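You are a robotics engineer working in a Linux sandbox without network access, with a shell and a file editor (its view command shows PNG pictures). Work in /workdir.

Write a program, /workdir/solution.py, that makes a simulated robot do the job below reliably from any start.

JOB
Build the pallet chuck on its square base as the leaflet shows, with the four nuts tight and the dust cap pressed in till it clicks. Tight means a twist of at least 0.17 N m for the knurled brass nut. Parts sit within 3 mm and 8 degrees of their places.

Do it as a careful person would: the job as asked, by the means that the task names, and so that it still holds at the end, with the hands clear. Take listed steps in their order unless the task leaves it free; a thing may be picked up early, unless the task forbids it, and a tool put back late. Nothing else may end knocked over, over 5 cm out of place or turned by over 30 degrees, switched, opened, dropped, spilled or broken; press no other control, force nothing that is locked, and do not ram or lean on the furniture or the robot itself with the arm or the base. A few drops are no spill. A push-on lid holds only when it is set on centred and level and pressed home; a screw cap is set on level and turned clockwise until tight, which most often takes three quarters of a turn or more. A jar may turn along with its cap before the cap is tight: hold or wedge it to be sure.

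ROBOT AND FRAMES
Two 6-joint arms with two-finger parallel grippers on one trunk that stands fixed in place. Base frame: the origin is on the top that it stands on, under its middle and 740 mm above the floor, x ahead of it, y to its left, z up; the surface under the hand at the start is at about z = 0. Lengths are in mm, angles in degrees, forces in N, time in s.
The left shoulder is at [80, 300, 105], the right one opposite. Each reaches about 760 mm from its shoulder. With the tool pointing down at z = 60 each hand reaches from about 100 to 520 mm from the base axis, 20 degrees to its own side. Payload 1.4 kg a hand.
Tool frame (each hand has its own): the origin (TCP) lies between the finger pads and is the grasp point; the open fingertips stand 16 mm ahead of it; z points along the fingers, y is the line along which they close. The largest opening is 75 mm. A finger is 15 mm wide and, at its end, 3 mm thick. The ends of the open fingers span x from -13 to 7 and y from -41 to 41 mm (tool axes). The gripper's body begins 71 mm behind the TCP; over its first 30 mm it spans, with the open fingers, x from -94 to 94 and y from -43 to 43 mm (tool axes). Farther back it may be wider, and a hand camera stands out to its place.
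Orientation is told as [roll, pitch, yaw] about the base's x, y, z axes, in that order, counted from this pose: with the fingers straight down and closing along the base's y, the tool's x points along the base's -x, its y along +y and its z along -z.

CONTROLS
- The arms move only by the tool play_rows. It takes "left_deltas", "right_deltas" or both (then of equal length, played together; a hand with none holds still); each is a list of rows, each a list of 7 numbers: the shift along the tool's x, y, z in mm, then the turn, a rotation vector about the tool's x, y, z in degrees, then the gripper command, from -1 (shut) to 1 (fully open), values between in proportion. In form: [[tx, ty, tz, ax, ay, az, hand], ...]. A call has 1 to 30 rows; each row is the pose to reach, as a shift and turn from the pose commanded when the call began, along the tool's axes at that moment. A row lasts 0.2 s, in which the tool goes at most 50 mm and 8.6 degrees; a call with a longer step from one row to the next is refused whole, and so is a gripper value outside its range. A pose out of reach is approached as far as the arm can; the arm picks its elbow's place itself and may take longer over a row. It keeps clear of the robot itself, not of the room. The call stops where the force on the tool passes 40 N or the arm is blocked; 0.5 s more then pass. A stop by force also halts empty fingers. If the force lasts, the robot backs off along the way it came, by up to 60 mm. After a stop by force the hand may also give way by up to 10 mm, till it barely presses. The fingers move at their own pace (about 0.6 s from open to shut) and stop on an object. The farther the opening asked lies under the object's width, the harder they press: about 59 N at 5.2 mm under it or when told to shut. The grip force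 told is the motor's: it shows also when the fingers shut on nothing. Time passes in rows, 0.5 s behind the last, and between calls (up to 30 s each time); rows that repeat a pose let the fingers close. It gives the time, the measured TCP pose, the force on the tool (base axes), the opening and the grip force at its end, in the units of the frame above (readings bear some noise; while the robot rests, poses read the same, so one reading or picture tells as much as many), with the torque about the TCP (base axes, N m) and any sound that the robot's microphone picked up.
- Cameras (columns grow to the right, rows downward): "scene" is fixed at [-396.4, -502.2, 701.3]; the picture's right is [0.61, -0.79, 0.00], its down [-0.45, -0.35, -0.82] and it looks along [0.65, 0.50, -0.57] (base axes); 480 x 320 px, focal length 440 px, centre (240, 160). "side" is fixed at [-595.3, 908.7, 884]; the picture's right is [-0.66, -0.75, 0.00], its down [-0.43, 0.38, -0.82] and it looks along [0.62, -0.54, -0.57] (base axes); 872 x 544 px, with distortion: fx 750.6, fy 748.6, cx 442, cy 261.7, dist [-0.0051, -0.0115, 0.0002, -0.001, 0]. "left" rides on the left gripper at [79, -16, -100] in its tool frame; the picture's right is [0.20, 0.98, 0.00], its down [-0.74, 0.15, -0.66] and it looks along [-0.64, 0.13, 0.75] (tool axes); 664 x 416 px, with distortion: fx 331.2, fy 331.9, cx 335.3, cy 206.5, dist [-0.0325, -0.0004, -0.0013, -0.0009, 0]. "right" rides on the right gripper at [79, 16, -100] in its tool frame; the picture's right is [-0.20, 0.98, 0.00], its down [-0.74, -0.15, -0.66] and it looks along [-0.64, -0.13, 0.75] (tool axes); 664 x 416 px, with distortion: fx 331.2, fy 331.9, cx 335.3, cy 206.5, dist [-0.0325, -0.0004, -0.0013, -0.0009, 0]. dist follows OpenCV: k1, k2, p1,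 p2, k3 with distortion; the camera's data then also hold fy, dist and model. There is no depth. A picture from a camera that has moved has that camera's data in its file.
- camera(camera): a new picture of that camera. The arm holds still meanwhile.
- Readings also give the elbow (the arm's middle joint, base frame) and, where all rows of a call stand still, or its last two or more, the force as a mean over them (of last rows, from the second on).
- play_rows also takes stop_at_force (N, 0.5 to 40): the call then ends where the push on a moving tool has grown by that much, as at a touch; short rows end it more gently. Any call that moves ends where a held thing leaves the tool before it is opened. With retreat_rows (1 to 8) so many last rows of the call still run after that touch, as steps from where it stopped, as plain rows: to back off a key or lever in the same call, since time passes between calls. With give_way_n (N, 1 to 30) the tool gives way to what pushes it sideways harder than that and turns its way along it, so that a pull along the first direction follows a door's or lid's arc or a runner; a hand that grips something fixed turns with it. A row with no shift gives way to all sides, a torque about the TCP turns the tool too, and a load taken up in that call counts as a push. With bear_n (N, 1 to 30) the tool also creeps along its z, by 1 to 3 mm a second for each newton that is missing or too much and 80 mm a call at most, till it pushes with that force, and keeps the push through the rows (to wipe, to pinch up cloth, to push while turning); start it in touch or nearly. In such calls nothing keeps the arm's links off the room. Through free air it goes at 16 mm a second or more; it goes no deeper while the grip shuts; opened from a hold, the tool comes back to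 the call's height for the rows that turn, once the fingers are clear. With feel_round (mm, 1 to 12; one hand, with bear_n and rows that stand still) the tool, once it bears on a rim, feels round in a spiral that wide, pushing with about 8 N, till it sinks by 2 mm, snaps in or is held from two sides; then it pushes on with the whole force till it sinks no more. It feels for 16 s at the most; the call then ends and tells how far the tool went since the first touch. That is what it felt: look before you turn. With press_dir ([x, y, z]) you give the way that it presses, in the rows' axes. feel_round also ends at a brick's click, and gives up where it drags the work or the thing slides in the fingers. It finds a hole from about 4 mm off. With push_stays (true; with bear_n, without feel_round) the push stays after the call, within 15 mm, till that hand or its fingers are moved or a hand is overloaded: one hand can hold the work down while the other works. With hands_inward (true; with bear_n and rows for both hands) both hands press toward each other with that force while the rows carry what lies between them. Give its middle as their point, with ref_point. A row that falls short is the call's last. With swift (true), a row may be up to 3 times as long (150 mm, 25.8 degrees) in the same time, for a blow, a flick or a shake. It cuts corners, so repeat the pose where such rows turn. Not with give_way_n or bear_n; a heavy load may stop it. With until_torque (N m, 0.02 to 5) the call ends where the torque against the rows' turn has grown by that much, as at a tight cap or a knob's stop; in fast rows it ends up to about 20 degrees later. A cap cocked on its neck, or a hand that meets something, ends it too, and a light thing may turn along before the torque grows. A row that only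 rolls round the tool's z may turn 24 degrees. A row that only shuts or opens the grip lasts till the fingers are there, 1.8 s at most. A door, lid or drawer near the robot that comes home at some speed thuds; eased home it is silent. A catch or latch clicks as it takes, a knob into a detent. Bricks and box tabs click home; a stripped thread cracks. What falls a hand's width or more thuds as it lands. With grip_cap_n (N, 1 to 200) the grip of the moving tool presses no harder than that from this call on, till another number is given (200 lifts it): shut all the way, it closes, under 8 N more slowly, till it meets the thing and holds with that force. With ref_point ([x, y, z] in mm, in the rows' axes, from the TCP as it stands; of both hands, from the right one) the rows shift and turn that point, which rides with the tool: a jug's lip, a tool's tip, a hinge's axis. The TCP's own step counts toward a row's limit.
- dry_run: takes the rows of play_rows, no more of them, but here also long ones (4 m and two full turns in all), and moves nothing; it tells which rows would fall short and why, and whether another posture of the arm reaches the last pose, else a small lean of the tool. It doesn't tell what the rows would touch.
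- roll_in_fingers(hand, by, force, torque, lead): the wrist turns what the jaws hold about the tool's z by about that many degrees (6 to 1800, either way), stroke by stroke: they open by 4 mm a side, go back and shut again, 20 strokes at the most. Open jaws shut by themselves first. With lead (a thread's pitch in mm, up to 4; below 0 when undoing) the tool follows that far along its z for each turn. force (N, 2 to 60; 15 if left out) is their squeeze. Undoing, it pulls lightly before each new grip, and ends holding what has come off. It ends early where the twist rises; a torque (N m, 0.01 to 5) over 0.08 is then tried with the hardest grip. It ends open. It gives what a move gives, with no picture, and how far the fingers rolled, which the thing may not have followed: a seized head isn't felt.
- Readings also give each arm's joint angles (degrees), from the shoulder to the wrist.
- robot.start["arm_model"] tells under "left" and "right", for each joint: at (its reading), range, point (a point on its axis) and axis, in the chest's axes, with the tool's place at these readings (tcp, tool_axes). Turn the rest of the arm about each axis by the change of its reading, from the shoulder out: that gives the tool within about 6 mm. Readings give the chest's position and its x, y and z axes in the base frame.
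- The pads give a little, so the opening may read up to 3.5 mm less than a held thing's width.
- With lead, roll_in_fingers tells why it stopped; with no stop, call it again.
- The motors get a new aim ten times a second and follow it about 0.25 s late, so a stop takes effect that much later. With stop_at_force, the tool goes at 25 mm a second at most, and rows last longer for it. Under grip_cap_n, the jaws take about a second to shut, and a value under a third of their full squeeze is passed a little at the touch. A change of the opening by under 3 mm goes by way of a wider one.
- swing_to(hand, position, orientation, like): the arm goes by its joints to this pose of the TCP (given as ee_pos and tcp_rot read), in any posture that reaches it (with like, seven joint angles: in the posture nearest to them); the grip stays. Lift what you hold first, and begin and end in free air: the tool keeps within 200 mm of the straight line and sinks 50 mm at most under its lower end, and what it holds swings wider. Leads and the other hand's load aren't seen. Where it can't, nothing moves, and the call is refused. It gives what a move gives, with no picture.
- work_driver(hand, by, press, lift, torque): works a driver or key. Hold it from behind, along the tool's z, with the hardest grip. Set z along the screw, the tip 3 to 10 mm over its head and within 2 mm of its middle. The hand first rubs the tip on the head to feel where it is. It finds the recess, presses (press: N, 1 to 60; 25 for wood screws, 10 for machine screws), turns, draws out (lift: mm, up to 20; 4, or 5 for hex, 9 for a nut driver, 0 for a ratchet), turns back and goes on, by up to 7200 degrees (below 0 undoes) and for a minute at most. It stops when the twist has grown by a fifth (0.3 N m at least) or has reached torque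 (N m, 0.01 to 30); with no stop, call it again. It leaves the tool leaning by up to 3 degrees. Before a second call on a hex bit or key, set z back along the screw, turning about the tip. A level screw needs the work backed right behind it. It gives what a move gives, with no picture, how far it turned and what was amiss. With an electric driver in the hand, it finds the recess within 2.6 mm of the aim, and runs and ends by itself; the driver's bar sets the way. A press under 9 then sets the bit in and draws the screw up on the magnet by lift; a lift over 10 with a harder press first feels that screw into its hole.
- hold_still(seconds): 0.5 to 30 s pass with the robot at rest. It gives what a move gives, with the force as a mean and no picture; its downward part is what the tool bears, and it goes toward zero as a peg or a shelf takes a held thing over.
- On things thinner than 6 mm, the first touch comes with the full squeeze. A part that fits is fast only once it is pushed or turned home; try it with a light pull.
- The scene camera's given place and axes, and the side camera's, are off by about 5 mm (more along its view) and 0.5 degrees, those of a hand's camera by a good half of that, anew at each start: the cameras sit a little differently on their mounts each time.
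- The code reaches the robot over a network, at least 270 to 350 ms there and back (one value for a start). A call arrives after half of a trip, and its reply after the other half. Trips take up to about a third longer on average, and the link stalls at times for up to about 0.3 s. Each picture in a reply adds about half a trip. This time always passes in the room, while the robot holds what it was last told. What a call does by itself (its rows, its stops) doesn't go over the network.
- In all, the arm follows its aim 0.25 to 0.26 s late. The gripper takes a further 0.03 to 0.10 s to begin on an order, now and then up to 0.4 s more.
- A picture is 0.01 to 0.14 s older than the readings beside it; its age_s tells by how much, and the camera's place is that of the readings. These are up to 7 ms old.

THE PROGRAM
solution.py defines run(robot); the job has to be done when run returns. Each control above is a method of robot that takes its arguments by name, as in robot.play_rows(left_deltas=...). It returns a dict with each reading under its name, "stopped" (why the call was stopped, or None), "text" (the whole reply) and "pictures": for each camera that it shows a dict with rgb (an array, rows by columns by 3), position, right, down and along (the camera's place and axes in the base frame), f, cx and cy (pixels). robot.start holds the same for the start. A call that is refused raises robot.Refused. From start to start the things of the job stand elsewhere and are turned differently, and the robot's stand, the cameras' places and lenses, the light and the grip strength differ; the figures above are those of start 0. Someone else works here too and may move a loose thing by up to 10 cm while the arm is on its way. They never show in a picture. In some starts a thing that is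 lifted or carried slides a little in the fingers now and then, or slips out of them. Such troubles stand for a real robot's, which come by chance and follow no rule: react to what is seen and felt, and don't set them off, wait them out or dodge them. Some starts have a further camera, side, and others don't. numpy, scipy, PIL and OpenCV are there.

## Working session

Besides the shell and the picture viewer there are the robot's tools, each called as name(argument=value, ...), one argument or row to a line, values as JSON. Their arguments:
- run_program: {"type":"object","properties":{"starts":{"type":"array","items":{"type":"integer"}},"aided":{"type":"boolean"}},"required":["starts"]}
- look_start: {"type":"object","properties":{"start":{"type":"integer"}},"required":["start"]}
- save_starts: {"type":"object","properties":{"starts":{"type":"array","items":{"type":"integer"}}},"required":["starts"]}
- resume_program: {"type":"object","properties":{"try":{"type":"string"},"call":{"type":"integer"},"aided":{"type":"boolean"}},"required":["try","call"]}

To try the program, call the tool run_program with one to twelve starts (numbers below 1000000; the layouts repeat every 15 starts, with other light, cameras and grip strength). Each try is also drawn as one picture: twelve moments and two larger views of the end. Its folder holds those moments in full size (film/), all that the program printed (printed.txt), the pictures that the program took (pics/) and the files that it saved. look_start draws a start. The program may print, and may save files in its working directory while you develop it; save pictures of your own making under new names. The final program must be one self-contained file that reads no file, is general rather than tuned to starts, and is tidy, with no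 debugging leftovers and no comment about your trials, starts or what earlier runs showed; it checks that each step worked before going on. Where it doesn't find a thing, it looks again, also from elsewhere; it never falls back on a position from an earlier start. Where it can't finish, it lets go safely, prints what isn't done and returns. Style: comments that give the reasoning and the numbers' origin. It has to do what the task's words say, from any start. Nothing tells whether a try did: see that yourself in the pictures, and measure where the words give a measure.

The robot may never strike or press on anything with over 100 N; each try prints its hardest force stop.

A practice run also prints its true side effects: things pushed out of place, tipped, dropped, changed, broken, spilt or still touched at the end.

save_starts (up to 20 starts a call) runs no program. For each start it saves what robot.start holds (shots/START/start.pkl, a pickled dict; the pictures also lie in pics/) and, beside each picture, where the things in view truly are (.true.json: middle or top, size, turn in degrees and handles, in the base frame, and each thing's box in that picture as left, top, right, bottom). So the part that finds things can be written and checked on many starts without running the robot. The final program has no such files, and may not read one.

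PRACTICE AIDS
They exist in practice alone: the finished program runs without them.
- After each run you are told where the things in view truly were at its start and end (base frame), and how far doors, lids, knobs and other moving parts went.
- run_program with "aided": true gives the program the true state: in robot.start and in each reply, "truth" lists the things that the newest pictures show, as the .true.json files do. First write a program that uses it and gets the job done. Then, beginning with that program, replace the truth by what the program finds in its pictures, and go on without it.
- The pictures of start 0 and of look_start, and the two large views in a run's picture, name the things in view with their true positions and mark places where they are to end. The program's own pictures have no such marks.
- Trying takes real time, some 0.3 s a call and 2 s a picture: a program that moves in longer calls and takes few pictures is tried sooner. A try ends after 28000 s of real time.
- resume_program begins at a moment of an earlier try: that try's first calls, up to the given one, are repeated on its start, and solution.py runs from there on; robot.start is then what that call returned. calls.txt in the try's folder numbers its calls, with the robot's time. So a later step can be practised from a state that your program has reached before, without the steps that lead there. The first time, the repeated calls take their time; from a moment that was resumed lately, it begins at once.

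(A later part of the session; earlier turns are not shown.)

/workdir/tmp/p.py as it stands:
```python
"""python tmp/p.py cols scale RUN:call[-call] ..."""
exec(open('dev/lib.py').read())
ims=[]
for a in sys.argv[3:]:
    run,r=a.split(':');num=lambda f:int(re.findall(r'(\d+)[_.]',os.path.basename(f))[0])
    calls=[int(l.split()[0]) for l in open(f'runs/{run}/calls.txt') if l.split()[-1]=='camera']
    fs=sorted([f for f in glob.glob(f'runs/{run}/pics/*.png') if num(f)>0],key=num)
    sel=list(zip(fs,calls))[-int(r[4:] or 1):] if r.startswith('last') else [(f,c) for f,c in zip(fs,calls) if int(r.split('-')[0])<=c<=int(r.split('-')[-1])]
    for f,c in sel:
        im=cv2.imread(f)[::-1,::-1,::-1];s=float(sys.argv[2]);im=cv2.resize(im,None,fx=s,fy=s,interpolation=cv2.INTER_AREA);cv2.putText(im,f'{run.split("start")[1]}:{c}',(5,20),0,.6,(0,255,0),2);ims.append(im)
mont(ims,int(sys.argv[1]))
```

View /workdir/tmp/m1.png

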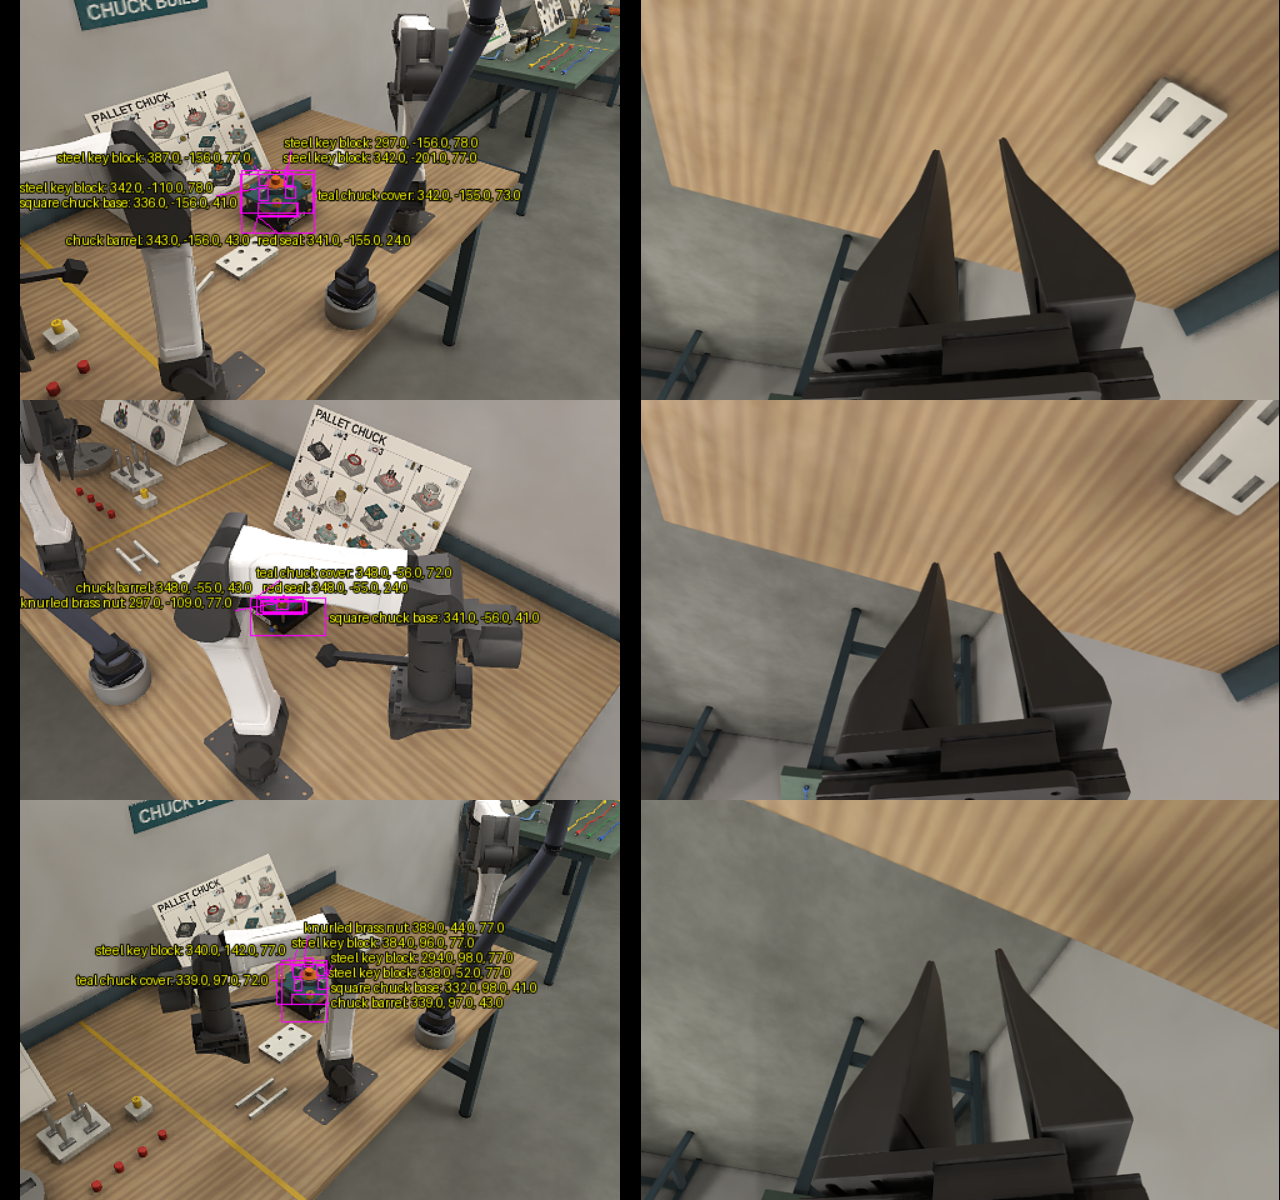

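```bash
cd /workdir && export OMP_NUM_THREADS=1 OPENBLAS_NUM_THREADS=1; cmp solution.py runs/028_start136/solution.py && cmp solution.py final_028.py && echo same; grep -n -E "open\(|pickle|imwrite|truth" solution.py | head -3; C=$(awk '$NF=="camera" && $2>700 && $2<1000{print $1}' runs/028_start132/calls.txt); echo $C; python tmp/p.py 7 0.4 028_start132:$(echo $C | cut -d' ' -f1)-$(echo $C | awk '{print $NF}')
```

```text
same
421 438 441 443 445 448 450 455 457 459 470 473 475 480 482 484 495 498 501 509 511 513 526 529 531 533 535 537 539 541 543 545 548 550 552 554 556 558 560 562 564 567 569 571
```

View /workdir/tmp/m.png

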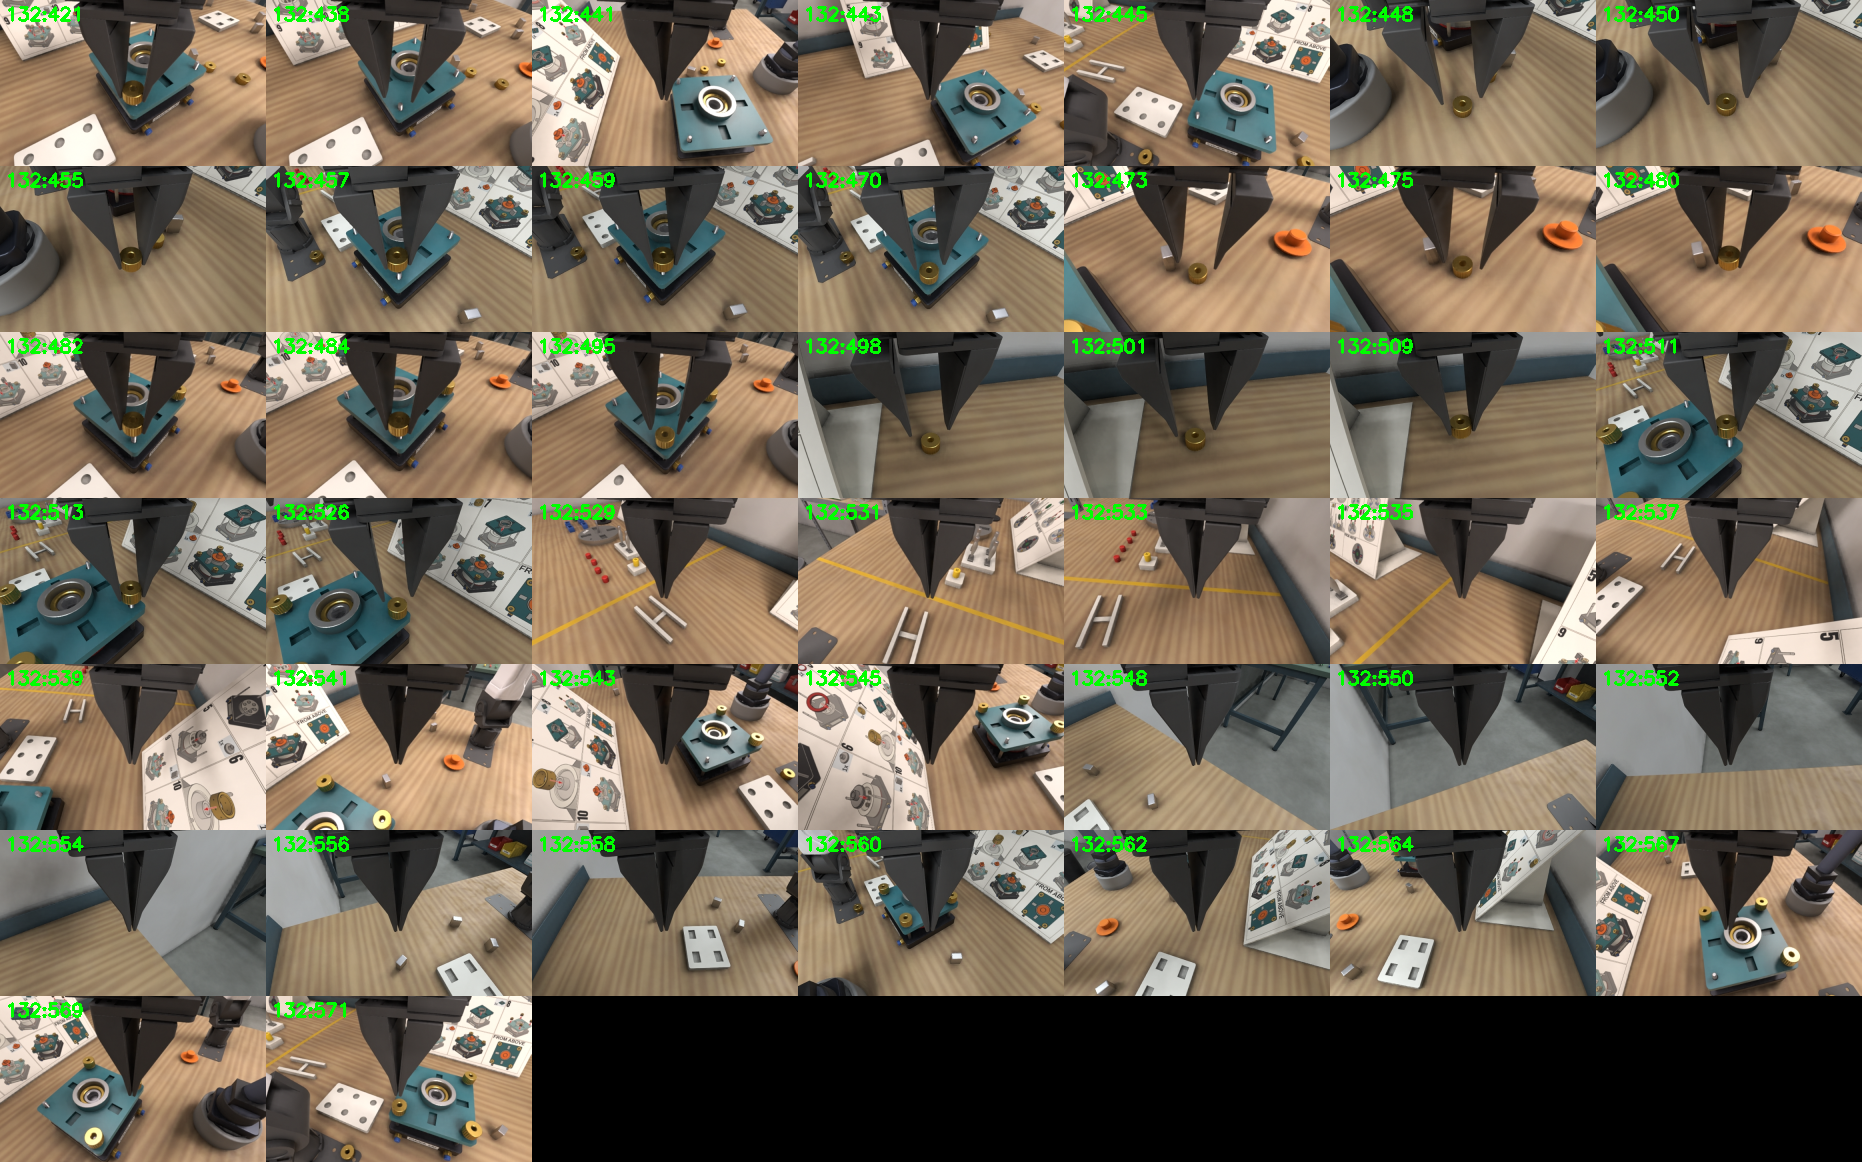

